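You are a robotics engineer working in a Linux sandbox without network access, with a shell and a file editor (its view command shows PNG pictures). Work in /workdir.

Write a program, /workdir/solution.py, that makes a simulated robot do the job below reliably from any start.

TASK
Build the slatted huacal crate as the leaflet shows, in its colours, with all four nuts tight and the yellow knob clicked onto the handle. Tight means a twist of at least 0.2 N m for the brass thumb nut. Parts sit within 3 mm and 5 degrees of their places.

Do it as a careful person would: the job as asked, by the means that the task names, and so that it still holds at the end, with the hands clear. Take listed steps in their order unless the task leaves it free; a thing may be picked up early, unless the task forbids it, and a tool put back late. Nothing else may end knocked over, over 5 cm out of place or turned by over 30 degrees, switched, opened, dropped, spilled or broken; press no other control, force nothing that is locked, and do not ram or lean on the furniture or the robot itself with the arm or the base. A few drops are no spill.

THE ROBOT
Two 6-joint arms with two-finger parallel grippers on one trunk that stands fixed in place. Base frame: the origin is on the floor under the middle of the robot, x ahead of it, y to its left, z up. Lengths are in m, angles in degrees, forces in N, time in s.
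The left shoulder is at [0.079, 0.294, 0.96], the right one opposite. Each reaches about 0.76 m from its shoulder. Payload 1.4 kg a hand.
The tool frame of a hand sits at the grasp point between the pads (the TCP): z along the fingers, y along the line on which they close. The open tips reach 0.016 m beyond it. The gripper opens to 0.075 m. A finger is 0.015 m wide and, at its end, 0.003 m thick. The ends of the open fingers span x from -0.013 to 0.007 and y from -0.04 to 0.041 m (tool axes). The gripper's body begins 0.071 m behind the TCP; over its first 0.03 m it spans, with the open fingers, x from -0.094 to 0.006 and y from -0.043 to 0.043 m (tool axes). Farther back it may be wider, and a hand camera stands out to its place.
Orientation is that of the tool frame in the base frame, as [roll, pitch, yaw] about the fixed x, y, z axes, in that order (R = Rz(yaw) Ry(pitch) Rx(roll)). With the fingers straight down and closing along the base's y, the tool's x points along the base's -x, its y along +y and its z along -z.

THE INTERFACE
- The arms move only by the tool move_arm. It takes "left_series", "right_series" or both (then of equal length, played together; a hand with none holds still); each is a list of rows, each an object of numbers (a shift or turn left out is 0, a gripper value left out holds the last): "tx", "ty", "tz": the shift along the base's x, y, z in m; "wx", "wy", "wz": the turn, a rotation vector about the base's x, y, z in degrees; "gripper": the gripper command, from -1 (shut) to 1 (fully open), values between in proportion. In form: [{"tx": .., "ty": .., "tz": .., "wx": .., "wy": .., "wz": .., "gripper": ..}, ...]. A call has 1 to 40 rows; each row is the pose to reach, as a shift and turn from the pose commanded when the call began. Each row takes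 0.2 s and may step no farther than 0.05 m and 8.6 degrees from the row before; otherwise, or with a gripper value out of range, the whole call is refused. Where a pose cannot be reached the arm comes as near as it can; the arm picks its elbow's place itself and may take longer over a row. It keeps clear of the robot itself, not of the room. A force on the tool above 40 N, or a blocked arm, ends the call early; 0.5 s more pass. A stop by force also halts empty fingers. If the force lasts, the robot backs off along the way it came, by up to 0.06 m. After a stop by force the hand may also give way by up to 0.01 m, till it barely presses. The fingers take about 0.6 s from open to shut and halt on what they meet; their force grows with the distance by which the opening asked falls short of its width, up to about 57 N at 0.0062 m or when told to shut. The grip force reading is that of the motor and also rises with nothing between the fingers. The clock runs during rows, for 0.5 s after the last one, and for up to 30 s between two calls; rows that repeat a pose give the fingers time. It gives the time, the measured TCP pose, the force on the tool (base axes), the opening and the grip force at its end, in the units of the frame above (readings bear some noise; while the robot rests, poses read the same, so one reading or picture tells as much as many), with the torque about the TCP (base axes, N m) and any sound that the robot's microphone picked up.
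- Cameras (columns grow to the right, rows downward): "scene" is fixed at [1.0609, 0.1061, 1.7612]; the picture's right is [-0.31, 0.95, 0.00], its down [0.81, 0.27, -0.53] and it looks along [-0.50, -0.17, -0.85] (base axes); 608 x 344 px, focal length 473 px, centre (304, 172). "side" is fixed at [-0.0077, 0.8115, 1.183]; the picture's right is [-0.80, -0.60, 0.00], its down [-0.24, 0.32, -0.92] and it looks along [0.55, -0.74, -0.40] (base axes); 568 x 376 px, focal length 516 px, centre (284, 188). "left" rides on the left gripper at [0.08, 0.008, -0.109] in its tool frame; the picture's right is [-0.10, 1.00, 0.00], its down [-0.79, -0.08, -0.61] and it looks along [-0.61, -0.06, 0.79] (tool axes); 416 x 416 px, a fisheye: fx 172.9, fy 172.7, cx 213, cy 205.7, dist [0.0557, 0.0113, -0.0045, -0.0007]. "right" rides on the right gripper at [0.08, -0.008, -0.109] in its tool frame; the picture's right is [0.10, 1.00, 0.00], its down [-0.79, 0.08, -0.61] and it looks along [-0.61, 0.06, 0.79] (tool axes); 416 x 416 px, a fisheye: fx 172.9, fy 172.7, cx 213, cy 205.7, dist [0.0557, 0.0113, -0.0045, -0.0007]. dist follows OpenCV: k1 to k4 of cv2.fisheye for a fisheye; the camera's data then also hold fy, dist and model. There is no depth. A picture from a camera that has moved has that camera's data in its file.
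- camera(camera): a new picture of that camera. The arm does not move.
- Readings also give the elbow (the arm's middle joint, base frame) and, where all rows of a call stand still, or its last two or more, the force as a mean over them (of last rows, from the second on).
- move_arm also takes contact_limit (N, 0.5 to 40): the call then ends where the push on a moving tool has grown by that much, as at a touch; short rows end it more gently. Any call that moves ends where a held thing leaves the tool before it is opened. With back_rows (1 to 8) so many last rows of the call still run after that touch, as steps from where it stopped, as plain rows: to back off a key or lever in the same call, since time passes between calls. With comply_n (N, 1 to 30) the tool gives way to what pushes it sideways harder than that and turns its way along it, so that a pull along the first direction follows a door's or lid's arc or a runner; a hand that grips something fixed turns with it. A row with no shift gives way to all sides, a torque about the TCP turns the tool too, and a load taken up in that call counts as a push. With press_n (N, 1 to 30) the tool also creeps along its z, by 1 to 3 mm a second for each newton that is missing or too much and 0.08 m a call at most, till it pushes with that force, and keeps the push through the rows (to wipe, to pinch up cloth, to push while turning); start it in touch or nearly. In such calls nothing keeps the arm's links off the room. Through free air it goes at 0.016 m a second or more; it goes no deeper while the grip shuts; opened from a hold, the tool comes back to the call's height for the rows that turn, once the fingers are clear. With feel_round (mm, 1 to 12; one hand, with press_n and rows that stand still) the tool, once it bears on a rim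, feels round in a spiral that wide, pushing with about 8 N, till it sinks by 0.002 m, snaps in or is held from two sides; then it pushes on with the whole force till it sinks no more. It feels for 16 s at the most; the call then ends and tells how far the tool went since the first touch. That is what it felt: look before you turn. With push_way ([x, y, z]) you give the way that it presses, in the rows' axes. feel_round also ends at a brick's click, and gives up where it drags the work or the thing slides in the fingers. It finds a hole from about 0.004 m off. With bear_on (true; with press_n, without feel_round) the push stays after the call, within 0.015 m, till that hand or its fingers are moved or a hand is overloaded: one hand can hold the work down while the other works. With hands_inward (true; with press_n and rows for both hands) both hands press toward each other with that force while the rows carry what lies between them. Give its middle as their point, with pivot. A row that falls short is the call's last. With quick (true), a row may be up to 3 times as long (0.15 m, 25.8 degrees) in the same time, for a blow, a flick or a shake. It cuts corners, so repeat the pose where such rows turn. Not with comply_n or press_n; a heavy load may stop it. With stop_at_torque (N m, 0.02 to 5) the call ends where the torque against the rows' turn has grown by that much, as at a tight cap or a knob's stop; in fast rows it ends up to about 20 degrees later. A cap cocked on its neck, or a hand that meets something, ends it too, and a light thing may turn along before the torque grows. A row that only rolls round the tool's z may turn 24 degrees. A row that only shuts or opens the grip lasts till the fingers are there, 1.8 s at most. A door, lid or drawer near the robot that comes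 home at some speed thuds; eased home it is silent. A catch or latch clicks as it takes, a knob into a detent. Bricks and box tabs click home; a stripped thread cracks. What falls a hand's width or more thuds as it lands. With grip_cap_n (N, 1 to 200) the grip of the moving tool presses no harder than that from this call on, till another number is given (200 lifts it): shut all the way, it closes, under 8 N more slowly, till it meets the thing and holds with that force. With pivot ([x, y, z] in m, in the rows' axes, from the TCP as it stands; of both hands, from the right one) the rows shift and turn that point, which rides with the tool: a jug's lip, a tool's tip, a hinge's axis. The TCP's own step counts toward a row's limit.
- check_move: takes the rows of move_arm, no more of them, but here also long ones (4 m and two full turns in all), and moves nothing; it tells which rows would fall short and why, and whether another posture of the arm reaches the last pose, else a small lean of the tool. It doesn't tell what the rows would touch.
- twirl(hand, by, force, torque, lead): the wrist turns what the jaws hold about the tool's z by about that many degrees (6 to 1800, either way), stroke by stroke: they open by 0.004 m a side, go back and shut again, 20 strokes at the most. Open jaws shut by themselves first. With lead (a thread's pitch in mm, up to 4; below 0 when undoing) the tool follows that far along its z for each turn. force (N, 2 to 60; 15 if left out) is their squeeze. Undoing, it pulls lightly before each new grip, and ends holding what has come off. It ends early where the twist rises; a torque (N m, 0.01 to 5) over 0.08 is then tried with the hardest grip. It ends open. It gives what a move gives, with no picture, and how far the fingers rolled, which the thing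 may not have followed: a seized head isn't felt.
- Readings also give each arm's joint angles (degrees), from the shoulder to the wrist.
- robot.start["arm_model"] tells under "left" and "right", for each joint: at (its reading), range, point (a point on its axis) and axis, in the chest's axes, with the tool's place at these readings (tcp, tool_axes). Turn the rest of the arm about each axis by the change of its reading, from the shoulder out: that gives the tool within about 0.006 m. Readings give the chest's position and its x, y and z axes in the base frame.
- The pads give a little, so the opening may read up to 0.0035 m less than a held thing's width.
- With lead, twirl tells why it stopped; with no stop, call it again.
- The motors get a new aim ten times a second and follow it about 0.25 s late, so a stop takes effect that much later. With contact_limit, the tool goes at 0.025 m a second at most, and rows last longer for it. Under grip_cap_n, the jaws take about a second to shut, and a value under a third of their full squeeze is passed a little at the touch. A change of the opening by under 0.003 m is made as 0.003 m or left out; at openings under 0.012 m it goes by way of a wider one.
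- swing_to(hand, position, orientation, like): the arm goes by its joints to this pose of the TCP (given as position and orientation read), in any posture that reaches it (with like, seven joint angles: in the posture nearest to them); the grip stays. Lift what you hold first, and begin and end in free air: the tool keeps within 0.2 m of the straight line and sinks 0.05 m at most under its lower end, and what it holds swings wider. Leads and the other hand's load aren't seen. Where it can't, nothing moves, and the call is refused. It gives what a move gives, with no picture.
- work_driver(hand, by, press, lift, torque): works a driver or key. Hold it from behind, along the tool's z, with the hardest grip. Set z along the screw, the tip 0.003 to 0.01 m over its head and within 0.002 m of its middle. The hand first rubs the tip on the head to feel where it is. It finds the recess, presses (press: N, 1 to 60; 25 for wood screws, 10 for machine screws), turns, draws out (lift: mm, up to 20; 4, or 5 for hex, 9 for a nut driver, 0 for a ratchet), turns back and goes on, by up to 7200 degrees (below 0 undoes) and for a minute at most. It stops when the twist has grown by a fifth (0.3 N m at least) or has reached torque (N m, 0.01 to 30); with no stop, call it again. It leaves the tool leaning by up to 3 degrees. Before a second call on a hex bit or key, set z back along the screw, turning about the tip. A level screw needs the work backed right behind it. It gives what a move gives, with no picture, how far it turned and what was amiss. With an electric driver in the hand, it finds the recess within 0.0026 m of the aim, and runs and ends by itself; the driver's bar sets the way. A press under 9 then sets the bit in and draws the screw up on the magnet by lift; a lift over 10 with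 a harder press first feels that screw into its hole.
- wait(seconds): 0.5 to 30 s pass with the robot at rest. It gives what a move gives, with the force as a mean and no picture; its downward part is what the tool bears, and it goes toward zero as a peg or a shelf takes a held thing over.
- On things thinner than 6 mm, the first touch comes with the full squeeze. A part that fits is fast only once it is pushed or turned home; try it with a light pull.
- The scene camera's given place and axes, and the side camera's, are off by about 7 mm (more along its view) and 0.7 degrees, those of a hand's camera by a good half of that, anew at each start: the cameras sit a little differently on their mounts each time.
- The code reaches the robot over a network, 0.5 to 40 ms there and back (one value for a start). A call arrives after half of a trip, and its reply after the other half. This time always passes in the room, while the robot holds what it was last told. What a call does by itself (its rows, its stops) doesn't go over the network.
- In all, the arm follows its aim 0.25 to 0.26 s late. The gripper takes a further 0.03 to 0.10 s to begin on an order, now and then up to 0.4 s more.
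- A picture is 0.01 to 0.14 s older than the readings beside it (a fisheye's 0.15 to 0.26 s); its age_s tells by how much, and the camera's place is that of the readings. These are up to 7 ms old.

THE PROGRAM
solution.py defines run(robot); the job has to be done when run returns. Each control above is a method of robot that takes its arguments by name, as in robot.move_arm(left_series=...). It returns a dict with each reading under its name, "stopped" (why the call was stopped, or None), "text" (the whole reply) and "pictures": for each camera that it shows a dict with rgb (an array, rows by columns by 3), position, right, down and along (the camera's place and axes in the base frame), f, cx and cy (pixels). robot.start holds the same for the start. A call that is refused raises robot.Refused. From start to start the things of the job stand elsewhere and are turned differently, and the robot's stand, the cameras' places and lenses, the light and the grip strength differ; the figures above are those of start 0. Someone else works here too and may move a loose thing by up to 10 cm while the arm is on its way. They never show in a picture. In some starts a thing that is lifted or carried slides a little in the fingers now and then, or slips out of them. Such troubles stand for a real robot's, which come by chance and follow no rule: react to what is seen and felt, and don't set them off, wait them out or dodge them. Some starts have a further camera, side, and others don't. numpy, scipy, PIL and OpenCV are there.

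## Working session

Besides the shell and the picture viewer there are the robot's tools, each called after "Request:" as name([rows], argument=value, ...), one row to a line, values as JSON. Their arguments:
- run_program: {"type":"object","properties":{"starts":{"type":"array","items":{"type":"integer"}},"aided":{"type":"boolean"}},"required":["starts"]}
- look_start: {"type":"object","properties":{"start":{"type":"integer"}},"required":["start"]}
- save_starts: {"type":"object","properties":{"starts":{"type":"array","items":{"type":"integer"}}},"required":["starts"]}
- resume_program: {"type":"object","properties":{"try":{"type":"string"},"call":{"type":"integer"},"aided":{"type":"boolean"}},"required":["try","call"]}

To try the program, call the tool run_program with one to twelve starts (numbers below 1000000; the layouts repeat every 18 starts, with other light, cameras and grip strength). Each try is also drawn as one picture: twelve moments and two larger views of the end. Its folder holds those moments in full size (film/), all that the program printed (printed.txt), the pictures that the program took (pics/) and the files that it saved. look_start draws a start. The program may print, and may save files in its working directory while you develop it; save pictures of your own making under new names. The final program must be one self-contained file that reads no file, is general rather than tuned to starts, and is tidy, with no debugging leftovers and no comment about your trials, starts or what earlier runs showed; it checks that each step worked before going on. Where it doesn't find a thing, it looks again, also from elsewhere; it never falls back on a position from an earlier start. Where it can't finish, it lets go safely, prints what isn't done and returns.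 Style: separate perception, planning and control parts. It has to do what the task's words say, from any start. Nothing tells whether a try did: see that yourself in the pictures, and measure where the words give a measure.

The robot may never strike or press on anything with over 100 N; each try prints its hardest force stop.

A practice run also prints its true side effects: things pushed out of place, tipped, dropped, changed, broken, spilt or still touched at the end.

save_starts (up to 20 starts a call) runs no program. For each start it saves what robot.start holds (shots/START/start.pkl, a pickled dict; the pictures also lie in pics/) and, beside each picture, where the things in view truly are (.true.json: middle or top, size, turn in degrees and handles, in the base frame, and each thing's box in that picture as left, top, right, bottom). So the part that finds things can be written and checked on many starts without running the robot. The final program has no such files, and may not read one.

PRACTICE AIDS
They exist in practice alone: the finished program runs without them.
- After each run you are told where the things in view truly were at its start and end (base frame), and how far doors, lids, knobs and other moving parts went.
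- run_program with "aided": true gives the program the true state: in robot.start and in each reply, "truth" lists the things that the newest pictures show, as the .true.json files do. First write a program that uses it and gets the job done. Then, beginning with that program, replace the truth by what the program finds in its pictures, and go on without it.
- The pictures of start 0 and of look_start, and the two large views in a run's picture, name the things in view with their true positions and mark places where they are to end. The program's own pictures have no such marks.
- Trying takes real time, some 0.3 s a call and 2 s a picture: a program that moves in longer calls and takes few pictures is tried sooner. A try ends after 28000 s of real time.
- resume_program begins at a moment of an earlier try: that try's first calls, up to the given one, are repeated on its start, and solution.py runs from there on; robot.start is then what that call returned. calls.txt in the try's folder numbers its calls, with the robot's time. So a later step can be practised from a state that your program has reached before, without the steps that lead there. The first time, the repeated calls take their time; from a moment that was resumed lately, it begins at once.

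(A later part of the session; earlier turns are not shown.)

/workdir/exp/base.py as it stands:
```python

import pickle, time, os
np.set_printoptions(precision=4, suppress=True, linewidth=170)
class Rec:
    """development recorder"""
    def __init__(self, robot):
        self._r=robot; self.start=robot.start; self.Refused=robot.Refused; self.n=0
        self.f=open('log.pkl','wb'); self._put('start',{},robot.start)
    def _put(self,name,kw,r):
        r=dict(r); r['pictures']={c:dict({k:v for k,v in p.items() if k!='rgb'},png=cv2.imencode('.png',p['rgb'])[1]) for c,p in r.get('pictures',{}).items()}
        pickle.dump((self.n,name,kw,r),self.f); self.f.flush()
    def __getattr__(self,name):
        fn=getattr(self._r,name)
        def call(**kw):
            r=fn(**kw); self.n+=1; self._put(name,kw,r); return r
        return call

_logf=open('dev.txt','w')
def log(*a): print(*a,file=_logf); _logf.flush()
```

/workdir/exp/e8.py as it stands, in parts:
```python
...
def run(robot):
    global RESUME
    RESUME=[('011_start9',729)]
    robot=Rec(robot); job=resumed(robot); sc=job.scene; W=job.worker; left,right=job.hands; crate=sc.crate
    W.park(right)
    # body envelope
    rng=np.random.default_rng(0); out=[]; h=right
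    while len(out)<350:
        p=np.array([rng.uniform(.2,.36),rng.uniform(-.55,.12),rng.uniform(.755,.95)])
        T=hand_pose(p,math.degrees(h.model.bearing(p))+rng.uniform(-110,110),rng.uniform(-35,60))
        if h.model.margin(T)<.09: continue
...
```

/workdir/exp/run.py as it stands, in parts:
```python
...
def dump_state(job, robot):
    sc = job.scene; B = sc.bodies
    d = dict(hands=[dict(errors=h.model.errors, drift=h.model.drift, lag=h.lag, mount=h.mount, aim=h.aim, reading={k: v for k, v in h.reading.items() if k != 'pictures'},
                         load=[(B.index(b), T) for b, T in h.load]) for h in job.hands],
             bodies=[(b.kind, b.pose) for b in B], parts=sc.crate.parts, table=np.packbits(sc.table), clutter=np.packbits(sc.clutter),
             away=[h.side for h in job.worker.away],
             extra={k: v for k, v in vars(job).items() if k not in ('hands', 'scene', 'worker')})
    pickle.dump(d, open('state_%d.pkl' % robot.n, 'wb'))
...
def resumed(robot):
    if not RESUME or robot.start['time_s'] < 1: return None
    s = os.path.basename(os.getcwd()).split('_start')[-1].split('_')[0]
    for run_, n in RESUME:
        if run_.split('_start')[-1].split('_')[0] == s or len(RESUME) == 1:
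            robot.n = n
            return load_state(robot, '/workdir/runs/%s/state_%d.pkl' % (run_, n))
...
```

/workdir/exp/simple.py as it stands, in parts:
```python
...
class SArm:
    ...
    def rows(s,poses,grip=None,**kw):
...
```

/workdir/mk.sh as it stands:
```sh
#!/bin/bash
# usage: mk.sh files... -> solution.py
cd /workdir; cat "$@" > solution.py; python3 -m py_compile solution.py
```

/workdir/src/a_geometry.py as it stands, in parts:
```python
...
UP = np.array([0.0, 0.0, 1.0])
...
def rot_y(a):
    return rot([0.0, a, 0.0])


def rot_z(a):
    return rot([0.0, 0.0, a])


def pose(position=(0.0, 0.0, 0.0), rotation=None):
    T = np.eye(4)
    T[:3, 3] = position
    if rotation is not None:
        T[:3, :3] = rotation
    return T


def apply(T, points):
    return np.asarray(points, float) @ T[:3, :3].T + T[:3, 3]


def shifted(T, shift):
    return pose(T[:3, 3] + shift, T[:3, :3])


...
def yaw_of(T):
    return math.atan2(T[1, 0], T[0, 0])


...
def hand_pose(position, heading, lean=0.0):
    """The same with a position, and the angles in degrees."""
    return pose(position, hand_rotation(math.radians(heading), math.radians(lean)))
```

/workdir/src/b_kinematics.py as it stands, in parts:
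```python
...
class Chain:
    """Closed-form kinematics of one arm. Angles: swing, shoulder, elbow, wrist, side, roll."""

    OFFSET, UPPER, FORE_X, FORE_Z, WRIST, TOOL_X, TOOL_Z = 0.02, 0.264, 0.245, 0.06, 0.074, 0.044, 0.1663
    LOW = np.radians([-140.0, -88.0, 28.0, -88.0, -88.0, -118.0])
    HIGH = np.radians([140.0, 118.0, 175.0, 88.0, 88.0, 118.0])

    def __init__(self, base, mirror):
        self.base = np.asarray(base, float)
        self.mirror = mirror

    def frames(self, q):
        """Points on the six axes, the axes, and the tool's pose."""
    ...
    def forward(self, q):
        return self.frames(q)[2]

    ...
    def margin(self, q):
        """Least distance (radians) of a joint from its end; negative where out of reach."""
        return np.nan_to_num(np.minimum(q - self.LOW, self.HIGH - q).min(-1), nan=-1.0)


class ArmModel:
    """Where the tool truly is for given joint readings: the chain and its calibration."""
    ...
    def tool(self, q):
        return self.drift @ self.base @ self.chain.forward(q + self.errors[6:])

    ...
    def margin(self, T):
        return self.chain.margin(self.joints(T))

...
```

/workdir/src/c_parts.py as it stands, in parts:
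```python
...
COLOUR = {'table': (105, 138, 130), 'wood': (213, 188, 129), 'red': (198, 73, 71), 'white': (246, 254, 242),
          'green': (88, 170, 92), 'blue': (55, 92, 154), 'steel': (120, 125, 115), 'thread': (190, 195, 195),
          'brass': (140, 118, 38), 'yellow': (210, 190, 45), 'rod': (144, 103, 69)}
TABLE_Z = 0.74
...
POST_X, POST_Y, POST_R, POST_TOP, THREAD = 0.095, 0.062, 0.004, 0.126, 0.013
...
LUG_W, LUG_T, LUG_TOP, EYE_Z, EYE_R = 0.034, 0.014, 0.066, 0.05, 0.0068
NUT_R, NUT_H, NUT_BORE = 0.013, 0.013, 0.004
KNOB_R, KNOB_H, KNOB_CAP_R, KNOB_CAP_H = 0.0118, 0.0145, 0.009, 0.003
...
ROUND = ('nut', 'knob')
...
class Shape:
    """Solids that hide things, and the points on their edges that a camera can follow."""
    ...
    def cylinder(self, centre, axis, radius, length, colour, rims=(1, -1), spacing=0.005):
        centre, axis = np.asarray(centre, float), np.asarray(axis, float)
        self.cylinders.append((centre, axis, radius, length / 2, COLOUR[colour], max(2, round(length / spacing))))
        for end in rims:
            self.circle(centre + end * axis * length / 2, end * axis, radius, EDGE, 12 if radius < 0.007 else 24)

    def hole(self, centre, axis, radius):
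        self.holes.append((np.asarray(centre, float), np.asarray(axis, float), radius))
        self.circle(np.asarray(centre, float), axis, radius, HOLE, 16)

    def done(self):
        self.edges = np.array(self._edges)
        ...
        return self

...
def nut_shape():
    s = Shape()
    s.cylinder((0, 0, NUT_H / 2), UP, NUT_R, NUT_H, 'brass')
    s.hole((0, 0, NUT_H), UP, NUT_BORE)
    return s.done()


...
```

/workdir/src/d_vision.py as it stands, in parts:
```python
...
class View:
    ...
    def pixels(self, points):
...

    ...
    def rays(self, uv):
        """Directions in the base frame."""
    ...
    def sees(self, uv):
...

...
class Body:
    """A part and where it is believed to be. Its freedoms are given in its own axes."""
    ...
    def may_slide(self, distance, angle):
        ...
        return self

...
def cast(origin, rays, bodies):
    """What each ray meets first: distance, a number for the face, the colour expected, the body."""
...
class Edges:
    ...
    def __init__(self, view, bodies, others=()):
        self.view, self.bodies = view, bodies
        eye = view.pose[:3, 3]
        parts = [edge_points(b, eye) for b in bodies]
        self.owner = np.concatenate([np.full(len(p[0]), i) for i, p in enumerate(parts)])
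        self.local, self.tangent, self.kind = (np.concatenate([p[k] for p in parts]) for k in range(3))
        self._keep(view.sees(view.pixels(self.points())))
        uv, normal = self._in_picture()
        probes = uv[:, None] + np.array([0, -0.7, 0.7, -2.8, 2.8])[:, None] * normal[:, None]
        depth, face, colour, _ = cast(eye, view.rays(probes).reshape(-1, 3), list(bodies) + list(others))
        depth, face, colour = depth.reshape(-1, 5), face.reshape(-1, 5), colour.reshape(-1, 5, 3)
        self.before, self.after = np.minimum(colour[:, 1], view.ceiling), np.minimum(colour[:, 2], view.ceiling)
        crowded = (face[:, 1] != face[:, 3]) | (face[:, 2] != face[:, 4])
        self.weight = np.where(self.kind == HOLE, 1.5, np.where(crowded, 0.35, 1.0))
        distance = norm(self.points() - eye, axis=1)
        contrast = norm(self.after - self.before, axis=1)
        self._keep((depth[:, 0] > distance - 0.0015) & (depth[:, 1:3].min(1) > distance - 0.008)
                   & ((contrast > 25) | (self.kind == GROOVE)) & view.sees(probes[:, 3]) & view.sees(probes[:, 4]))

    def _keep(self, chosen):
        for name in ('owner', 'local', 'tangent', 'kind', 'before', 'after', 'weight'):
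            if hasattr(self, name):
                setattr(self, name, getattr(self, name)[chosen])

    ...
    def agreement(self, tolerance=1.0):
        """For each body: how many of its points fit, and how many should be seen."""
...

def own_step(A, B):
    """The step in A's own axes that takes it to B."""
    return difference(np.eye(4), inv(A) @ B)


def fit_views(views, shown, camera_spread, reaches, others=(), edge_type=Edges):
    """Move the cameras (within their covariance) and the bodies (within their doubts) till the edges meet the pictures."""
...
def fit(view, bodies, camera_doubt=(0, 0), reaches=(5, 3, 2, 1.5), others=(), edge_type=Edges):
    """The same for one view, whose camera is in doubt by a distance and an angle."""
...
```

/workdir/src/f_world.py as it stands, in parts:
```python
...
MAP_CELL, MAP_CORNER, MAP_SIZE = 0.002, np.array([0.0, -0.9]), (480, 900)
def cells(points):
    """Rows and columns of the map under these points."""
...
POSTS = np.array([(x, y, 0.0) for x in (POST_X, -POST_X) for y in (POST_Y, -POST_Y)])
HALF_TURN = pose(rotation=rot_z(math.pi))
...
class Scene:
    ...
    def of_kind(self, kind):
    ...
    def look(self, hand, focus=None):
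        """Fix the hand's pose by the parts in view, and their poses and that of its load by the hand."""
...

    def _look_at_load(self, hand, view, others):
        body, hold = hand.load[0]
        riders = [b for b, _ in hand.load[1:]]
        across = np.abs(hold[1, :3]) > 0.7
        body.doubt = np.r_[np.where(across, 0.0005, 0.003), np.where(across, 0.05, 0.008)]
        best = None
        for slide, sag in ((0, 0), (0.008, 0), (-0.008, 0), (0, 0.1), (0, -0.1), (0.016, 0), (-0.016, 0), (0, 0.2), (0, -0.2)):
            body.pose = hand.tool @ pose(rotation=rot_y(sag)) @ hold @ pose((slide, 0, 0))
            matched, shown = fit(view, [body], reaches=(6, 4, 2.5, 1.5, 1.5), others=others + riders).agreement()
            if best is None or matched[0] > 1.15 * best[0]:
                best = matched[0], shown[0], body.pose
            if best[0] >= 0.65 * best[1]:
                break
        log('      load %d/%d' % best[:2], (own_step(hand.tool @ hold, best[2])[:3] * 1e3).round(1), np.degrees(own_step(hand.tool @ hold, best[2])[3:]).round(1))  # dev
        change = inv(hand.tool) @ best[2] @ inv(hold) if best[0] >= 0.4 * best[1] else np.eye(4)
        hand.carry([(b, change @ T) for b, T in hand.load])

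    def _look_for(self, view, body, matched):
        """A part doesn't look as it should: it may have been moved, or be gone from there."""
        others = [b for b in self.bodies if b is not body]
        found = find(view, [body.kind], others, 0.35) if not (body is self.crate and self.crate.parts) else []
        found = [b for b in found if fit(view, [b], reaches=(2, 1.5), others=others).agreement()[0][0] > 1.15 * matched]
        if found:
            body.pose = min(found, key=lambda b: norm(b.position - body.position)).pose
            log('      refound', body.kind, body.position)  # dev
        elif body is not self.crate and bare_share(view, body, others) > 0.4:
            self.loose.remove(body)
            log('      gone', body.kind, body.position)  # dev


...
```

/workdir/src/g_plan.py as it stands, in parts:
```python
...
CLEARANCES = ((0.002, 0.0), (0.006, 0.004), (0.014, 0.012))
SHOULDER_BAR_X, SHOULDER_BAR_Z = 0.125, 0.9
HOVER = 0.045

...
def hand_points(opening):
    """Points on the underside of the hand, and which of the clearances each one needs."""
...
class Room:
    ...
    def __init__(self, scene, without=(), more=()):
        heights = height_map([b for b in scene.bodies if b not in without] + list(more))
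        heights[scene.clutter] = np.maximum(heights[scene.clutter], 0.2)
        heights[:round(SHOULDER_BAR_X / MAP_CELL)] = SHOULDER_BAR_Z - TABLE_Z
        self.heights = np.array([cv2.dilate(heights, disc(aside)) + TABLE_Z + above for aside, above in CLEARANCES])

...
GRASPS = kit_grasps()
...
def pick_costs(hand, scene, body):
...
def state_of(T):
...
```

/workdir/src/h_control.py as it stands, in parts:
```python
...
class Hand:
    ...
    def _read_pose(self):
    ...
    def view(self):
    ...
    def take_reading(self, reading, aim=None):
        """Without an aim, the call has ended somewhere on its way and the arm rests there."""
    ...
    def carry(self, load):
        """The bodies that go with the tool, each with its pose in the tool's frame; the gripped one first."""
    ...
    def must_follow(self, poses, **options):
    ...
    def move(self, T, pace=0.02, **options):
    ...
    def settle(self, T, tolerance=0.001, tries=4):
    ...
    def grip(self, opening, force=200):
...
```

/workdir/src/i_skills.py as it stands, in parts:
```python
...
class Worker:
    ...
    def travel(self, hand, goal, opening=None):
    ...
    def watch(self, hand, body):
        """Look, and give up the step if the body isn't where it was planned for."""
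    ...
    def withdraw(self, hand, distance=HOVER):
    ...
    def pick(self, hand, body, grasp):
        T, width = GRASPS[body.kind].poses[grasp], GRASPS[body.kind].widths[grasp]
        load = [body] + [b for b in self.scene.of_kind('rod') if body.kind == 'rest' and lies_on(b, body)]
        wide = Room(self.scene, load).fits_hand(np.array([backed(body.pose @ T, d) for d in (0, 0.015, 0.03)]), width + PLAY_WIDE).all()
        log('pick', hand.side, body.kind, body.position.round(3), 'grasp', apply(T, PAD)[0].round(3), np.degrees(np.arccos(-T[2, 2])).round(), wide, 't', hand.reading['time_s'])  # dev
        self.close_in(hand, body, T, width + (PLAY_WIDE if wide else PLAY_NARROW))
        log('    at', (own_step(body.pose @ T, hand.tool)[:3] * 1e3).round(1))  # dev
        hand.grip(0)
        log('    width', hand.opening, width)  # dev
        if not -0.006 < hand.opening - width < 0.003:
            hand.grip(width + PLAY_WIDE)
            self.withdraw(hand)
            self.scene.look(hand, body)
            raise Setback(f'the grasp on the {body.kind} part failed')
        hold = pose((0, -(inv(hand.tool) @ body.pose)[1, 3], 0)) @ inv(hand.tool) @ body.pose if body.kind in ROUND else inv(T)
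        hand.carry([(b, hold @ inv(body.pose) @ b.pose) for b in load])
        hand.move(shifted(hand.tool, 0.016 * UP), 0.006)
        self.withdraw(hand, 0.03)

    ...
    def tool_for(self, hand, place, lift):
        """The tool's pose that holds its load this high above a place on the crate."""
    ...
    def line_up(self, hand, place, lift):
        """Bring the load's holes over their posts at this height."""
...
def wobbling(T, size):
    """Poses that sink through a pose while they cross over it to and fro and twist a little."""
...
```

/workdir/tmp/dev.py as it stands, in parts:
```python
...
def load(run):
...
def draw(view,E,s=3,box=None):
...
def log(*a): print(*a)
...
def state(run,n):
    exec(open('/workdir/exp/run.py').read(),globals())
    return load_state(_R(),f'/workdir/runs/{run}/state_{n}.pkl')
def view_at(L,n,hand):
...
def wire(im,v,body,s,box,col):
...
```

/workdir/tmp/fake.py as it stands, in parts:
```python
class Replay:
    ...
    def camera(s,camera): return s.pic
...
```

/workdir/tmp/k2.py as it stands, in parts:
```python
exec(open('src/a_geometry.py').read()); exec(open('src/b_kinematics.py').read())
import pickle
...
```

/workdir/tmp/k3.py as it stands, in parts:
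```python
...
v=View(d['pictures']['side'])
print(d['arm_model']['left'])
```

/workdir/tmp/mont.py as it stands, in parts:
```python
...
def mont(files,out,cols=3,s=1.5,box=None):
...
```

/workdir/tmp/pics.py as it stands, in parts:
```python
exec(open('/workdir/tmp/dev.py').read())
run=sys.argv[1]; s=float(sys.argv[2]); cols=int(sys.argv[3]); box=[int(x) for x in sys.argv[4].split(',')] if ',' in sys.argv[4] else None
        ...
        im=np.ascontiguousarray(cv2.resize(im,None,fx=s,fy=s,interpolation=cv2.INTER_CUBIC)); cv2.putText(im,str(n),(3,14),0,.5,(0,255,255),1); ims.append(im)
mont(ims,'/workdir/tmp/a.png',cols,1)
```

```bash
cd /workdir; sed -i "s|    exec(open('/workdir/exp/run.py').read(),globals())|    exec(open('/workdir/exp/run.py').read().split('def run(')[0],globals())|" tmp/dev.py; cat > tmp/t9.py <<'EOF'
exec(open('/workdir/tmp/dev.py').read())
ims=[]; cands=[]
for run in ('011_start9','011_start0'):
  L=load(run)
  steps=sorted(int(f.split('_')[-1][:-4]) for f in glob.glob(f'runs/{run}/state_*.pkl'))
  for a,b in zip(steps[3:],steps[4:]):
    J=state(run,b)
    for e in L:
        if a<e[0]<=b and e[1]=='camera':
            h=J.hands[e[2]['camera']=='right']; h.reading=e[3]['last']; C=h.tool@h.mount
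            for body in J.scene.of_kind('nut')+J.scene.of_kind('knob'):
                d=C[:3,3]-body.position; el=np.degrees(np.arcsin(d[2]/norm(d)))
                if norm(d)<.22 and apply(inv(C),body.position)[2]>.4*norm(d): cands.append((body.kind,el,norm(d),e[0],h,body,L))
for kind in ('nut','knob'):
  got=0
  for _,el,d,n,h,body,L in sorted([c for c in cands if c[0]==kind],key=lambda c:c[1])[::2]:
    v=view_at(L,n,h); u=v.pixels(body.position+.006*UP)
    if not v.sees(u) or got>=4: continue
    got+=1; box=np.r_[u-18,u+18].astype(int); im=draw(v,None,9,box); im=np.ascontiguousarray(np.clip(255*(im/255.)**.7,0,255).astype(np.uint8))
    wire(im,v,body,9,box,(255,0,255)); cv2.putText(im,'%d el%.0f d%.2f'%(n,el,d),(3,14),0,.5,(0,0,0),1); ims.append(im)
mont(ims,'/workdir/tmp/a.png',4,1)
EOF
python tmp/t9.py
```

```text
(no output)
```

View /workdir/tmp/a.png

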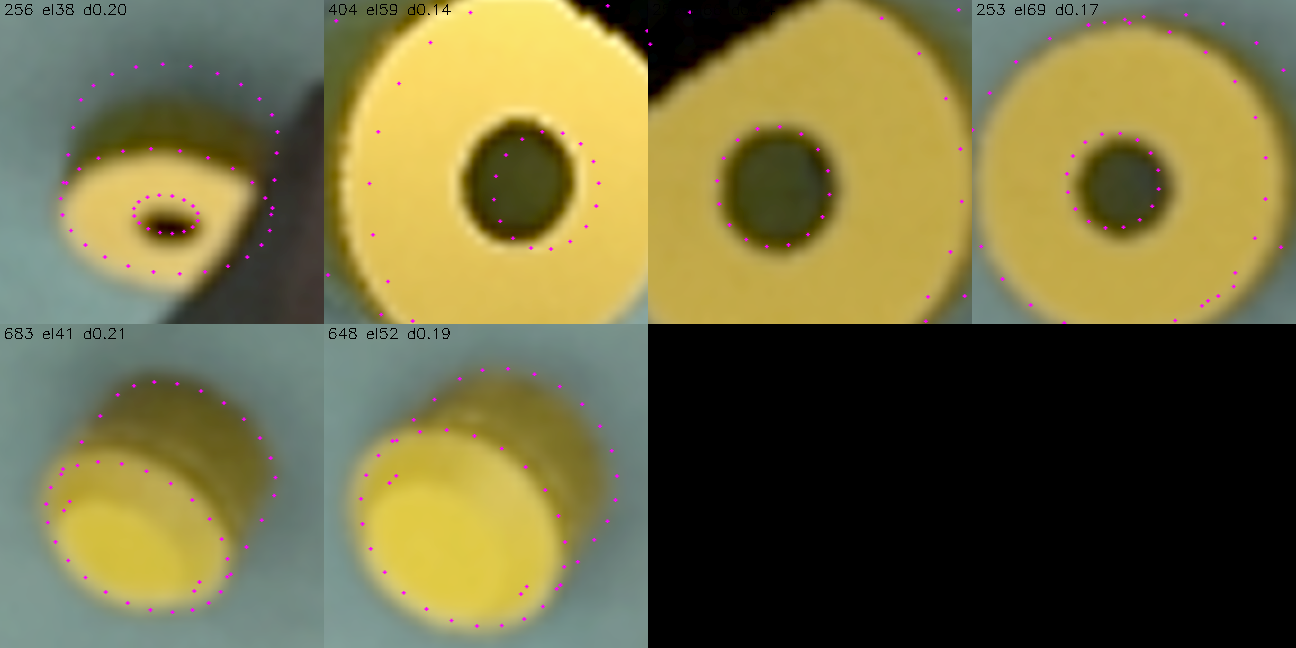

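```bash
cd /workdir; cat > tmp/t10.py <<'EOF'
exec(open('/workdir/tmp/dev.py').read())
def top(R,colour,hole):
    s=Shape(); s.cylinder((0,0,-.003),UP,R,.006,colour,(1,)); s.cylinders[0]=s.cylinders[0][:5]+(0,)
    if hole: s.hole((0,0,0),UP,hole)
    return s.done()
COLOUR['brass']=(215,180,65); COLOUR['yellow']=(225,200,60)
for run in ('011_start9','011_start0','011_start1'):
  L=load(run); V=[]
  steps=sorted(int(f.split('_')[-1][:-4]) for f in glob.glob(f'runs/{run}/state_*.pkl'))
  J0=state(run,steps[0])
  for e in L:
      if e[0]<=steps[0] and e[1]=='camera': V.append(view_at(L,e[0],J0.hands[e[2]['camera']=='right']))
  B=J0.scene.bodies
  for b in B: b.may_slide(.001,.01)
  for v in V: fit(v,[b for b in B if norm(b.position-v.pose[:3,3])<.4 and b.kind not in ROUND],(.002,.005))
  for b in B:
    if b.kind in ROUND:
      vs=[v for v in V if norm(b.position-v.pose[:3,3])<.36 and v.sees(v.pixels(b.position))]
      t=Body(b.kind,shifted(b.pose,.013*UP),top(.013,'brass',.004) if b.kind=='nut' else top(.012,'yellow',0)); t.doubt=np.array([.005]*3+[0]*3)
      if len(vs)>1:
        E=fit_views(vs,[[t]]*len(vs),np.zeros((6*len(vs),)*2),(3,2,1.5,1.5))
        print(run,b.kind,len(vs),((t.position-b.position)*1e3).round(1),[tuple(int(x[0]) for x in e.agreement()) for e in E])
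EOF
python tmp/t10.py 2>&1 | cut -c1-130
```

```text
Traceback (most recent call last):
  File "/workdir/tmp/t10.py", line 15, in <module>
    for v in V: fit(v,[b for b in B if norm(b.position-v.pose[:3,3])<.4 and b.kind not in ROUND],(.002,.005))
                ~~~^^^^^^^^^^^^^^^^^^^^^^^^^^^^^^^^^^^^^^^^^^^^^^^^^^^^^^^^^^^^^^^^^^^^^^^^^^^^^^^^^^^^^^^^^^
  File "/workdir/src/d_vision.py", line 293, in fit
    return fit_views([view], [bodies], np.diag(np.repeat(camera_doubt, 3) ** 2.0), reaches, others, edge_type)[0]
           ~~~~~~~~~^^^^^^^^^^^^^^^^^^^^^^^^^^^^^^^^^^^^^^^^^^^^^^^^^^^^^^^^^^^^^^^^^^^^^^^^^^^^^^^^^^^^^^^^^^
  File "/workdir/src/d_vision.py", line 270, in fit_views
    edges = [edge_type(view, group, others) for view, group in zip(views, shown)]
             ~~~~~~~~~^^^^^^^^^^^^^^^^^^^^^
  File "/workdir/src/d_vision.py", line 177, in __init__
    self.owner = np.concatenate([np.full(len(p[0]), i) for i, p in enumerate(parts)])
                 ~~~~~~~~~~~~~~^^^^^^^^^^^^^^^^^^^^^^^^^^^^^^^^^^^^^^^^^^^^^^^^^^^^^^
ValueError: need at least one array to concatenate
```

```bash
cd /workdir; sed -i 's/for v in V: fit(v,\[b for b in B if norm(b.position-v.pose\[:3,3\])<.4 and/for v in V: fit(v,[b for b in B if norm(b.position-v.pose[:3,3])<.6 and/' tmp/t10.py; python tmp/t10.py 2>&1 | cut -c1-110
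```

```text
011_start9 knob 2 [ 0.3  0.1 13.9] [(24, 24), (24, 24)]
011_start9 nut 2 [ 0.3  0.4 10.9] [(40, 40), (40, 40)]
011_start9 nut 2 [ 0.4  1.  10.9] [(40, 40), (40, 40)]
011_start9 nut 2 [ 0.1 -0.2 12.1] [(40, 40), (40, 40)]
011_start0 nut 2 [-0.2 -0.8 12.9] [(40, 40), (40, 40)]
011_start0 nut 2 [-0.5 -0.9 15.5] [(26, 26), (40, 40)]
011_start0 nut 2 [ 0.1  0.  13. ] [(40, 40), (40, 40)]
011_start0 knob 2 [-0.3 -0.5 14.5] [(24, 24), (24, 24)]
011_start0 nut 2 [ 0.5  0.1 12. ] [(40, 40), (40, 40)]
011_start1 nut 2 [-0.7 -0.3 15.1] [(40, 40), (40, 40)]
011_start1 nut 3 [-0.1  0.2 13.9] [(26, 26), (40, 40), (25, 40)]
011_start1 nut 2 [-0.3 -0.1 13.5] [(40, 40), (40, 40)]
011_start1 knob 2 [ 0.1  0.1 14.5] [(24, 24), (24, 24)]
011_start1 nut 2 [-0.1 -0.2 13.2] [(40, 40), (40, 40)]
```

```bash
cd /workdir; python - <<'EOF'
exec(open('/workdir/tmp/dev.py').read())
import re
d=json.load(open('/workdir/runs/013_start9/env.json')); C=ArmModel('right').chain
P,_=hand_points(.03); rows=[]
for q,t in d:
    q=np.array(q); pts,ax,T=C.frames(q); bad="robot's body" in t
    if 'joint' in t: 
        rows.append(('J',np.degrees(q).round(),re.findall(r'joint \d',t)[0])); continue
    p=apply(T,P); cam=apply(T,(.086,-.008,-.117)); short=float(re.findall(r'short by ([\d.]+) m',t)[-1]) if bad else 0
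    dbar=np.hypot(np.maximum(p[:,0]-.125,0),np.maximum(p[:,2]-.96,0)+np.maximum(.9-p[:,2],0)).min()
    dcol=np.hypot(p[:,0]-.06,p[:,1]+.3).min()
    rows.append((int(bad),short,dbar,dcol,cam,T[:3,3],np.degrees(q).round()))
print([ (r[2],r[1]) for r in rows if r[0]=='J'][:6])
R=[r for r in rows if r[0]!='J']
for r in sorted([r for r in R if r[0]],key=lambda r:-r[2])[:14]: print('bad %.3f bar %.3f col %.3f'%r[1:4],*r[4:])
for r in sorted([r for r in R if not r[0]],key=lambda r:r[2])[:7]: print('ok  %.3f bar %.3f col %.3f'%r[1:4],*r[4:])
EOF
```

```text
[('joint 6', array([  57.,   42.,   76.,   63.,  -13., -100.])), ('joint 6', array([ 62.,  21., 102.,  56.,  -1., -95.])), ('joint 4', array([  25.,   19.,   93.,   79.,  -35., -108.])), ('joint 4', array([-18.,  40.,  83.,  76.,  13., -32.])), ('joint 4', array([43., 24., 89., 77., -6., 26.])), ('joint 4', array([  30.,   31.,   89.,   72.,  -42., -109.]))]
bad 0.028 bar 0.055 col 0.110 [ 0.161 -0.372  0.807] [ 0.293 -0.428  0.778] [-29.   6. 167. -36.  -1.  -3.]
bad 0.018 bar 0.053 col 0.235 [ 0.285 -0.139  0.943] [ 0.244 -0.093  0.812] [ 62.  23. 122.  41.  10. -61.]
bad 0.022 bar 0.045 col 0.153 [ 0.167 -0.114  0.791] [ 0.25  -0.23   0.761] [ 43.  17. 149.  23.  41. 103.]
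bad 0.011 bar 0.042 col 0.107 [ 0.198 -0.329  0.826] [ 0.21  -0.187  0.799] [ 14. -13. 168.   6. -39. -61.]
bad 0.028 bar 0.038 col 0.382 [0.149 0.107 0.851] [0.29  0.077 0.836] [71. 40. 89. 46. 47. 84.]
bad 0.033 bar 0.038 col 0.249 [ 0.136 -0.014  0.848] [ 0.259 -0.075  0.803] [ 60.  20. 127.  33.  35.  90.]
bad 0.023 bar 0.037 col 0.091 [ 0.164 -0.3    0.831] [ 0.201 -0.429  0.774] [-32.  -5. 167.  -4.  22.  41.]
bad 0.030 bar 0.036 col 0.067 [ 0.141 -0.275  0.85 ] [ 0.265 -0.3    0.778] [  3.  -3. 162.  -2.   8.  16.]
bad 0.005 bar 0.033 col 0.148 [ 0.198 -0.19   0.946] [ 0.2   -0.126  0.816] [ 58.  20. 124.  46.   3. -22.]
bad 0.015 bar 0.031 col 0.121 [ 0.154 -0.405  0.861] [ 0.257 -0.466  0.778] [-39.  10. 146.   5.  -1.  -6.]
bad 0.008 bar 0.031 col 0.231 [ 0.218 -0.097  0.822] [0.202 0.047 0.825] [ 58.  14. 146. -30. -28. -22.]
bad 0.051 bar 0.029 col 0.265 [ 0.141 -0.024  0.832] [ 0.282 -0.052  0.81 ] [ 63.  19. 129.  19.  44.  72.]
bad 0.022 bar 0.028 col 0.323 [0.126 0.032 0.857] [0.252 0.062 0.79 ] [ 66.  34. 107.  24.  21.  54.]
bad 0.021 bar 0.026 col 0.210 [ 0.138 -0.085  0.859] [ 0.246 -0.011  0.795] [ 60.  18. 132.   6.  13.  27.]
ok  0.000 bar 0.000 col 0.112 [ 0.078 -0.441  0.962] [ 0.199 -0.471  0.887] [-54. -19. 142.  38. -12. -35.]
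ok  0.000 bar 0.000 col 0.070 [ 0.148 -0.35   0.9  ] [ 0.2   -0.308  0.771] [  8.  14. 149.  26.   4. -23.]
ok  0.000 bar 0.000 col 0.121 [ 0.13  -0.18   0.928] [ 0.257 -0.166  0.859] [ 39. -12. 145.  27.  14.  33.]
ok  0.000 bar 0.000 col 0.078 [ 0.131 -0.383  0.937] [ 0.252 -0.352  0.862] [-18. -22. 150.  32. -10. -27.]
ok  0.000 bar 0.000 col 0.085 [ 0.126 -0.223  0.97 ] [ 0.261 -0.175  0.949] [ 40. -39. 146.  31.  17.  17.]
ok  0.000 bar 0.000 col 0.143 [ 0.138 -0.502  0.912] [ 0.221 -0.404  0.844] [-42. -11. 146.  44. -25. -89.]
ok  0.000 bar 0.000 col 0.133 [ 0.065 -0.153  0.927] [ 0.201 -0.105  0.908] [ 72. -27. 149.  28.  36.  46.]
```

```bash
cd /workdir; python - <<'EOF'
exec(open('/workdir/tmp/dev.py').read())
import re
d=json.load(open('/workdir/runs/013_start9/env.json')); C=ArmModel('right').chain
P,_=hand_points(.03); X=[];Y=[];S=[];Q=[]
for q,t in d:
    if 'joint' in t: continue
    T=C.forward(np.array(q)); X.append(apply(T,P)); Y.append("robot's body" in t); S.append(float(re.findall(r'short by ([\d.]+) m',t)[-1]) if Y[-1] else 0); Q.append(q)
X=np.array(X);Y=np.array(Y);S=np.array(S);res=[]
for a in np.arange(.11,.2,.005):
  for z1 in np.arange(.84,.97,.01):
    for z0 in (.7,.78,.8,.82):
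      for b in (.36,.4,.45,.7):
        hit=((X[...,0]<a)&(X[...,2]<z1)&(X[...,2]>z0)&(abs(X[...,1])<b)).any(1)
        res.append((3*(Y&~hit).sum()+(hit&~Y).sum(),(Y&~hit).sum(),(hit&~Y).sum(),round(a,3),round(z0,2),round(z1,2),b))
res.sort(); print(len(Y),Y.sum()); [print(*r) for r in res[:6]]
_,_,_,a,z0,z1,b=res[0]; hit=((X[...,0]<a)&(X[...,2]<z1)&(X[...,2]>z0)&(abs(X[...,1])<b)).any(1)
for k in np.flatnonzero(Y&~hit): print(S[k],np.degrees(Q[k]).round())
J=state('011_start1',611); h=J.hands[1]; p=apply(h._read_pose(),hand_points(.021)[0]); print(p[p[:,0].argmin()])
EOF
```

```text
327 37
20 5 5 0.175 0.8 0.86 0.45
21 5 6 0.165 0.7 0.87 0.45
21 5 6 0.165 0.78 0.87 0.45
21 5 6 0.165 0.8 0.87 0.45
21 5 6 0.175 0.7 0.86 0.45
21 5 6 0.175 0.78 0.86 0.45
0.03 [  5. -34. 146.  48.   5.  13.]
0.063 [-40. -67. 165.  37. -24. -25.]
0.005 [-17. -64. 160.  37.  17.  14.]
0.046 [ 18. -58. 157.  35.  19.  17.]
0.048 [  6. -67. 164.  30.  19.  13.]
[ 0.158 -0.087  0.862]
```

```bash
cd /workdir; python - <<'EOF'
def sub(f,a,b):
    s=open(f).read(); assert a in s,(f,a); open(f,'w').write(s.replace(a,b,1))
sub('src/b_kinematics.py','[-140.0, -88.0,','[-140.0, -35.0,')
sub('src/g_plan.py','SHOULDER_BAR_X, SHOULDER_BAR_Z = 0.125, 0.9\n','SHOULDER_BAR = ((0.0, -0.46), (0.168, 0.46), 0.87)\n')
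sub('src/g_plan.py','''        heights[:round(SHOULDER_BAR_X / MAP_CELL)] = SHOULDER_BAR_Z - TABLE_Z
''','''        rows, columns = cells(SHOULDER_BAR[:2])
        heights[slice(*rows), slice(*columns)] = SHOULDER_BAR[2] - TABLE_Z
''')
sub('src/c_parts.py','NUT_R, NUT_H, NUT_BORE = 0.013, 0.013, 0.004','NUT_R, NUT_H, NUT_HEAD, NUT_COLLAR_R, NUT_BORE = 0.013, 0.013, 0.008, 0.007, 0.004')
sub('src/c_parts.py','''    s.cylinder((0, 0, NUT_H / 2), UP, NUT_R, NUT_H, 'brass')
''','''    s.cylinder((0, 0, NUT_H - NUT_HEAD / 2), UP, NUT_R, NUT_HEAD, 'brass')
    s.cylinder((0, 0, (NUT_H - NUT_HEAD) / 2), UP, NUT_COLLAR_R, NUT_H - NUT_HEAD, 'brass', ())
''')
exec(open('/workdir/tmp/dev.py').read())
m=ArmModel('left')
for z in (.757,.80,.872,.885,.9,.915):
    print(z,[ '%d:%.3f'%(t,max([0]+[d for d in np.arange(.2,.6,.002) if m.margin(hand_pose((.06+d,.3,z),t,0))>np.radians(3)])) for t in (0,30,60,90,110)])
L=pickle.load(open('runs/011_start9/log.pkl','rb')); print([(j['at'],j['range']) for j in L[3]['arm_model']['left']['joints']] if 'joints' in L[3]['arm_model']['left'] else L[3]['arm_model']['left'].keys())
EOF
```

```text
0.757 ['0:0.484', '30:0.490', '60:0.504', '90:0.526', '110:0.542']
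0.8 ['0:0.480', '30:0.484', '60:0.500', '90:0.522', '110:0.536']
0.872 ['0:0.462', '30:0.468', '60:0.482', '90:0.504', '110:0.520']
0.885 ['0:0.456', '30:0.462', '60:0.476', '90:0.498', '110:0.514']
0.9 ['0:0.446', '30:0.452', '60:0.468', '90:0.488', '110:0.504']
0.915 ['0:0.436', '30:0.442', '60:0.458', '90:0.478', '110:0.494']
dict_keys(['at', 'range', 'point', 'axis', 'slides', 'tcp', 'tool_axes'])
```

```bash
cd /workdir; python - <<'EOF'
def sub(f,a,b):
    s=open(f).read(); assert a in s,(f,a); open(f,'w').write(s.replace(a,b,1))
sub('src/d_vision.py','''        depth, face, colour, _ = cast(eye, view.rays(probes).reshape(-1, 3), list(bodies) + list(others))
        depth, face, colour = depth.reshape(-1, 5), face.reshape(-1, 5), colour.reshape(-1, 5, 3)
''','''        depth, face, colour, owner = cast(eye, view.rays(probes).reshape(-1, 3), list(bodies) + list(others))
        depth, face, colour, owner = depth.reshape(-1, 5), face.reshape(-1, 5), colour.reshape(-1, 5, 3), owner.reshape(-1, 5)
        self.outer = owner[:, 1] != owner[:, 2]
''')
sub('src/d_vision.py',"'after', 'weight'):","'after', 'weight', 'outer'):")
sub('src/d_vision.py','''def own_step(A, B):''','''class Outline(Edges):
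    """Only the outline: brass in the shade of the hand shows nothing within it."""

    def __init__(self, view, bodies, others=()):
        super().__init__(view, bodies, others)
        self._keep(self.outer)


def own_step(A, B):''')
s=open('src/f_world.py').read()
i=s.index('    def _look_at_load'); j=s.index('    def _look_for')
s=s[:i]+'''    def _look_at_load(self, hand, view, others):
        """The load may sit a little along the fingers from where it was gripped, or have slid or tipped between them."""
        body, hold = hand.load[0]
        others = others + [b for b, _ in hand.load[1:]]
        across, upright = np.abs(hold[1, :3]) > 0.7, np.array([False, False, True])

        def attempt(doubt, slide=0.0, tip=0.0):
            body.pose, body.doubt = hand.tool @ pose(rotation=rot_y(tip)) @ hold @ pose((slide, 0, 0)), doubt
            edges = fit(view, [body], (0, 0), (6, 4, 2.5, 1.5, 1.5), others, Outline if body.kind == 'nut' else Edges)
            return *(count[0] for count in edges.agreement()), body.pose

        best = attempt(np.r_[np.where(across, 0.0005, np.where(upright, 0.0003, 0.002)), 0, 0, 0 if body.kind in ROUND else 0.008])
        first = best  # dev
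        loose = np.r_[np.where(across, 0.0005, 0.003), np.where(across, 0.05, 0.008)]
        for slide, tip in ((0, 0), (0.008, 0), (-0.008, 0), (0, 0.1), (0, -0.1), (0.016, 0), (-0.016, 0), (0, 0.2), (0, -0.2)):
            if best[0] < 0.7 * best[1]:
                best = max(best, attempt(loose, slide, tip), key=lambda result: result[0] if result is best else 0.8 * result[0] - 2)
        log('      load %d/%d %d/%d' % (*first[:2], *best[:2]), (own_step(hand.tool @ hold, best[2])[:3] * 1e3).round(1), np.degrees(own_step(hand.tool @ hold, best[2])[3:]).round(1))  # dev
        change = inv(hand.tool) @ best[2] @ inv(hold) if best[0] >= 0.4 * best[1] else np.eye(4)
        hand.carry([(b, change @ T) for b, T in hand.load])

'''+s[j:]
open('src/f_world.py','w').write(s)
sub('src/i_skills.py','''        hold = pose((0, -(inv(hand.tool) @ body.pose)[1, 3], 0)) @ inv(hand.tool) @ body.pose if body.kind in ROUND else inv(T)
''','''        hold = inv(hand.tool) @ body.pose
        hold = pose(hold[:3, 3] * (1, 0, 1), T[:3, :3].T @ (rot_z(math.atan2(-T[0, 1], T[1, 1])) if body.kind in ROUND else np.eye(3)))
''')
EOF
cat > exp/e8.py <<'EOF'
def run(robot):
    global RESUME
    RESUME=[('011_start9',729)]
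    robot=Rec(robot); job=resumed(robot); sc=job.scene; W=job.worker; left,right=job.hands; crate=sc.crate
    h=left
    g=GRASPS['nut']; vertical=np.flatnonzero(g.costs==0)
    c,body,k=min(((pick_costs(h,sc,b)[k],b,k) for b in sc.of_kind('nut') for k in vertical),key=lambda o:o[0])
    log('nut cost',c); W.pick(h,body,k); log(h.hold)
    P=apply(crate.pose,POSTS); post=max(range(4),key=lambda i:P[i,0]+P[i,1])
    def place_for(heading):
        R=(hand_pose((0,0,0),heading,0)@h.hold)[:3,:3]
        return pose(POSTS[post]+UP*(POST_TOP-THREAD),rot_z(yaw_of(R)-yaw_of(crate.pose)))
    place=place_for(70)
    W.travel(h,W.tool_for(h,place,THREAD+.022)); W.watch(h,crate); W.line_up(h,place,THREAD+.004)
    def st(tag):
        r=h.reading; log(tag,robot.n,'tcp',((apply(inv(crate.pose),h.tool[:3,3])-POSTS[post])*1e3).round(1),'head %.0f'%math.degrees(yaw_of(h.tool@HALF_TURN)),'F',r['left_force'],'T',r['left_torque'],'w %.1f'%(h.opening*1e3),r['stopped'],[l for l in r['text'].split('\n') if not l.startswith(('right','chest','left_','time'))],r['time_s'])
    for d in (0,-.003,-.006):
        h.move(W.tool_for(h,place,THREAD+d),.002,touching=True); st('d')
    h.must_follow(wobbling(W.tool_for(h,place,THREAD-.002),.003),touching=True); st('wob')
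    sc.look(h,crate)
    h.must_follow([W.tool_for(h,place_for(a),THREAD-.006) for a in range(62,-120,-8)],touching=True); st('turn')
    sc.look(h,crate)
    h.move(shifted(h.tool,.008*UP),.002,touching=True); st('pull')
    robot.camera(camera='left')
    if h.reading['left_force'][2]>-1.5: return
    h.move(shifted(h.tool,-.002*UP),.002,touching=True)
    h.carry([]); sc.loose.remove(body); h.grip(.036); z=(apply(inv(crate.pose),h.tool[:3,3]))[2]
    at=lambda a,z: hand_pose(apply(crate.pose,POSTS[post]+z*UP),a,0)
    h.must_follow([at(a,z) for a in range(-112,30,8)]); h.settle(at(24,z)); sc.look(h,crate); st('back'); dump_state(job,robot); log('state',robot.n)
    for by,lead in ((40,None),(100,None),(360,1.25),(1080,1.25),(1800,1.25)):
        kw=dict(lead=lead) if lead else {}
        r=robot.twirl(hand='left',by=by,force=15,**kw); h.take_reading(r); st('twirl%d'%by)
        sc.look(h,crate); log(state_of(crate.pose))
    W.withdraw(h,.02); robot.camera(camera='left'); robot.camera(camera='scene')
EOF
./mk.sh src/[a-j]_*.py exp/base.py exp/run.py exp/e8.py
```

```text
(no output)
```

Request:
resume_program(try="011_start9", call=729, aided=true)

```text
start 9: the program ran to its end; ended at 1077 s after 61 calls; force stops 0; side effects: none; picture: runs/014_start9/film.png
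truly, at the start (base frame, m): huacal floor middle [0.537, -0.002, 0.803], turned 43.0 degrees; short slat middle [0.549, -0.172, 0.747], turned -2.0 degrees; short slat middle [0.554, -0.23, 0.747], turned -2.0 degrees; red slat middle [0.584, 0.317, 0.747], turned 4.0 degrees; red slat middle [0.529, 0.166, 0.747], turned -3.0 degrees; short slat middle [0.557, -0.28, 0.747], turned -3.0 degrees; short slat middle [0.537, -0.329, 0.747], turned 5.0 degrees; white slat middle [0.515, 0.218, 0.747], turned 0.0 degrees; white slat middle [0.545, 0.419, 0.747], turned 5.0 degrees; short slat middle [0.659, -0.413, 0.747], turned -176.0 degrees; short slat middle [0.478, -0.403, 0.747], turned -15.0 degrees; green slat middle [0.572, 0.52, 0.747], turned 162.0 degrees; green slat middle [0.537, 0.265, 0.747], turned 2.0 degrees; blue handle end middle [0.413, -0.257, 0.773], turned -105.0 degrees; blue handle end middle [0.346, -0.216, 0.773], turned 98.0 degrees; wooden handle rod middle [0.356, 0.092, 0.758], turned -172.0 degrees
truly, at the end (base frame, m): huacal floor middle [0.369, -0.007, 0.803], turned 87.0 degrees; short slat middle [0.364, -0.102, 0.791], turned -3.0 degrees; short slat middle [0.375, 0.088, 0.791], turned -3.0 degrees; red slat middle [0.432, -0.01, 0.777], turned -93.0 degrees; red slat middle [0.308, -0.004, 0.777], turned -93.0 degrees; short slat middle [0.363, -0.101, 0.763], turned -3.0 degrees; short slat middle [0.364, -0.102, 0.819], turned -3.0 degrees; white slat middle [0.307, -0.003, 0.805], turned -93.0 degrees; white slat middle [0.432, -0.011, 0.805], turned -93.0 degrees; short slat middle [0.374, 0.089, 0.819], turned 177.0 degrees; short slat middle [0.375, 0.088, 0.763], turned -3.0 degrees; green slat middle [0.431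, -0.011, 0.833], turned 87.0 degrees; green slat middle [0.308, -0.004, 0.833], turned -93.0 degrees; blue handle end middle [0.364, -0.101, 0.873], turned -3.0 degrees; blue handle end middle [0.374, 0.089, 0.873], turned 177.0 degrees; wooden handle rod middle [0.297, -0.312, 0.758], turned 0.0 degrees
```

```bash
cd /workdir; cut -c1-330 runs/014_start9/dev.txt | tail -n +7; python tmp/pics.py 014_start9 3 3 140,120,290,250 $(grep -E "^    look" runs/014_start9/dev.txt | awk '{print $2}' | tail -9)
```

```text
[[-1.     -0.      0.     -0.0004]
 [ 0.      1.      0.     -0.    ]
 [ 0.      0.     -1.      0.018 ]
 [ 0.      0.      0.      1.    ]]
    look 746 [ 0.   2.2 -2.8] 0.42 *flo448/795
      load 14/14 14/14 [-0.4  0.   0. ] [-0. -0.  0.]
    over [-3.5  2.9 25.2]
    look 750 [-0.  -0.1  0.2] 0.11 *flo452/763
      load 11/13 11/13 [0.3 0.1 0. ] [0. 0. 0.]
    over [0.7 0.9 3.8]
    look 754 [ 0.   0.1 -0. ] 0.06 *flo447/755
      load 13/13 13/13 [0.  0.1 0. ] [-0.  0.  0.]
    over [ 0.1  1.1 -1.1]
    look 758 [-0.1 -0.1  0.1] 0.05 *flo436/755
      load 12/13 12/13 [0.  0.1 0. ] [-0. -0.  0.]
    over [-0.2  0.5 -1.1]
d 759 tcp [ -0.3   0.1 146.6] head 68 F [1.2, 0.0, 1.4] T [-0.02, 0.02, 0.0] w 25.7 None ["left joints allow a turn about the tool's z of: [220.0, -20.0]"] 957.4
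d 760 tcp [ -0.3   0.  146.5] head 68 F [1.2, -0.1, 3.8] T [0.01, -0.01, 0.0] w 25.7 None ["left joints allow a turn about the tool's z of: [220.0, -20.0]"] 958.7
d 761 tcp [ -0.3  -0.1 146.2] head 68 F [1.5, -0.8, 1.7] T [0.06, 0.05, 0.02] w 25.7 None ["left joints allow a turn about the tool's z of: [220.0, -20.0]"] 960.4
wob 763 tcp [ -1.5   0.1 141.4] head 68 F [1.5, 0.1, -0.1] T [0.04, 0.07, -0.02] w 25.7 None ["left joints allow a turn about the tool's z of: [220.0, -20.0]"] 968.7
    look 764 [ 0.   0.1 -0.2] 0.16 *flo420/765
      load 9/12 9/12 [ 0.3 -0.1 -0. ] [-0. -0. -0.]
turn 766 tcp [  0.3  -0.7 140.8] head -114 F [2.5, -2.2, 3.1] T [0.09, 0.28, 0.07] w 25.7 None ["left joints allow a turn about the tool's z of: [40.0, -200.0]"] 974.5
    look 767 [ 0.3 -0.6  0.4] 0.39 *flo180/445
      load 7/12 7/12 [-0.1  0.  -0. ] [0. 0. 0.]
pull 768 tcp [  2.6   0.8 140.8] head -114 F [-1.1, 1.8, -5.3] T [0.04, -0.12, 0.02] w 25.7 None ["left joints allow a turn about the tool's z of: [40.0, -200.0]"] 976.5
    look 777 [ 0.  -0.4 -0.4] 0.2 *flo482/935
back 777 tcp [ -2.3   1.  141.1] head 24 F [-1.4, 0.6, 0.1] T [-0.01, -0.03, 0.03] w 35.5 None ["left joints allow a turn about the tool's z of: [170.0, -60.0]"] 986.6
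state 777
twirl40 778 tcp [ -1.4   1.2 141.1] head -15 F [0.5, 0.7, -0.5] T [0.01, 0.01, 0.01] w 41.0 None ['fingers rolled: 40.0', 'strokes: 1'] 992.5
    look 779 [ 0.3  0.3 -0.5] 0.14 *flo513/999
[ 0.3721 -0.011   1.4889]
twirl100 780 tcp [  0.5   0.4 141.2] head -116 F [-0.1, -0.4, -0.1] T [-0.01, 0.01, 0.01] w 41.0 None ['fingers rolled: 100.0', 'strokes: 2'] 1001.0
    look 781 [ 0.2 -0.6  0.6] 0.13 *flo200/503
[ 0.3707 -0.0109  1.4838]
twirl360 782 tcp [ -8.4   2.8 139.3] head -91 F [-0.2, 1.2, 0.0] T [0.0, 0.01, 0.01] w 0.0 the grip shut on nothing ['fingers rolled: 17.0', 'strokes: 2', 'stopped: the grip shut on nothing'] 1071.2
    look 783 [ 0.1  0.2 -0.1] 0.42 *flo103/583
[ 0.3699 -0.0102  1.462 ]
twirl1080 784 tcp [ -8.5   4.1 140.1] head -91 F [-0.4, -0.4, -1.0] T [0.0, -0.02, 0.04] w 0.0 the jaws are shut, and hold nothing ['fingers rolled: 0.0', 'strokes: 0', 'stopped: the jaws are shut, and hold nothing'] 1073.3
    look 785 [-0.1 -0.9  1.4] 0.58 *flo171/582
[ 0.3705 -0.0089  1.5027]
twirl1800 786 tcp [-13.5   0.6 139.1] head -91 F [-0.9, -0.4, -0.3] T [0.02, -0.02, -0.01] w 0.0 the jaws are shut, and hold nothing ['fingers rolled: 0.0', 'strokes: 0', 'stopped: the jaws are shut, and hold nothing'] 1075.5
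    look 787 [ 0.3 -0.2  0. ] 0.31 *flo206/596
[ 0.3687 -0.0093  1.5231]
```

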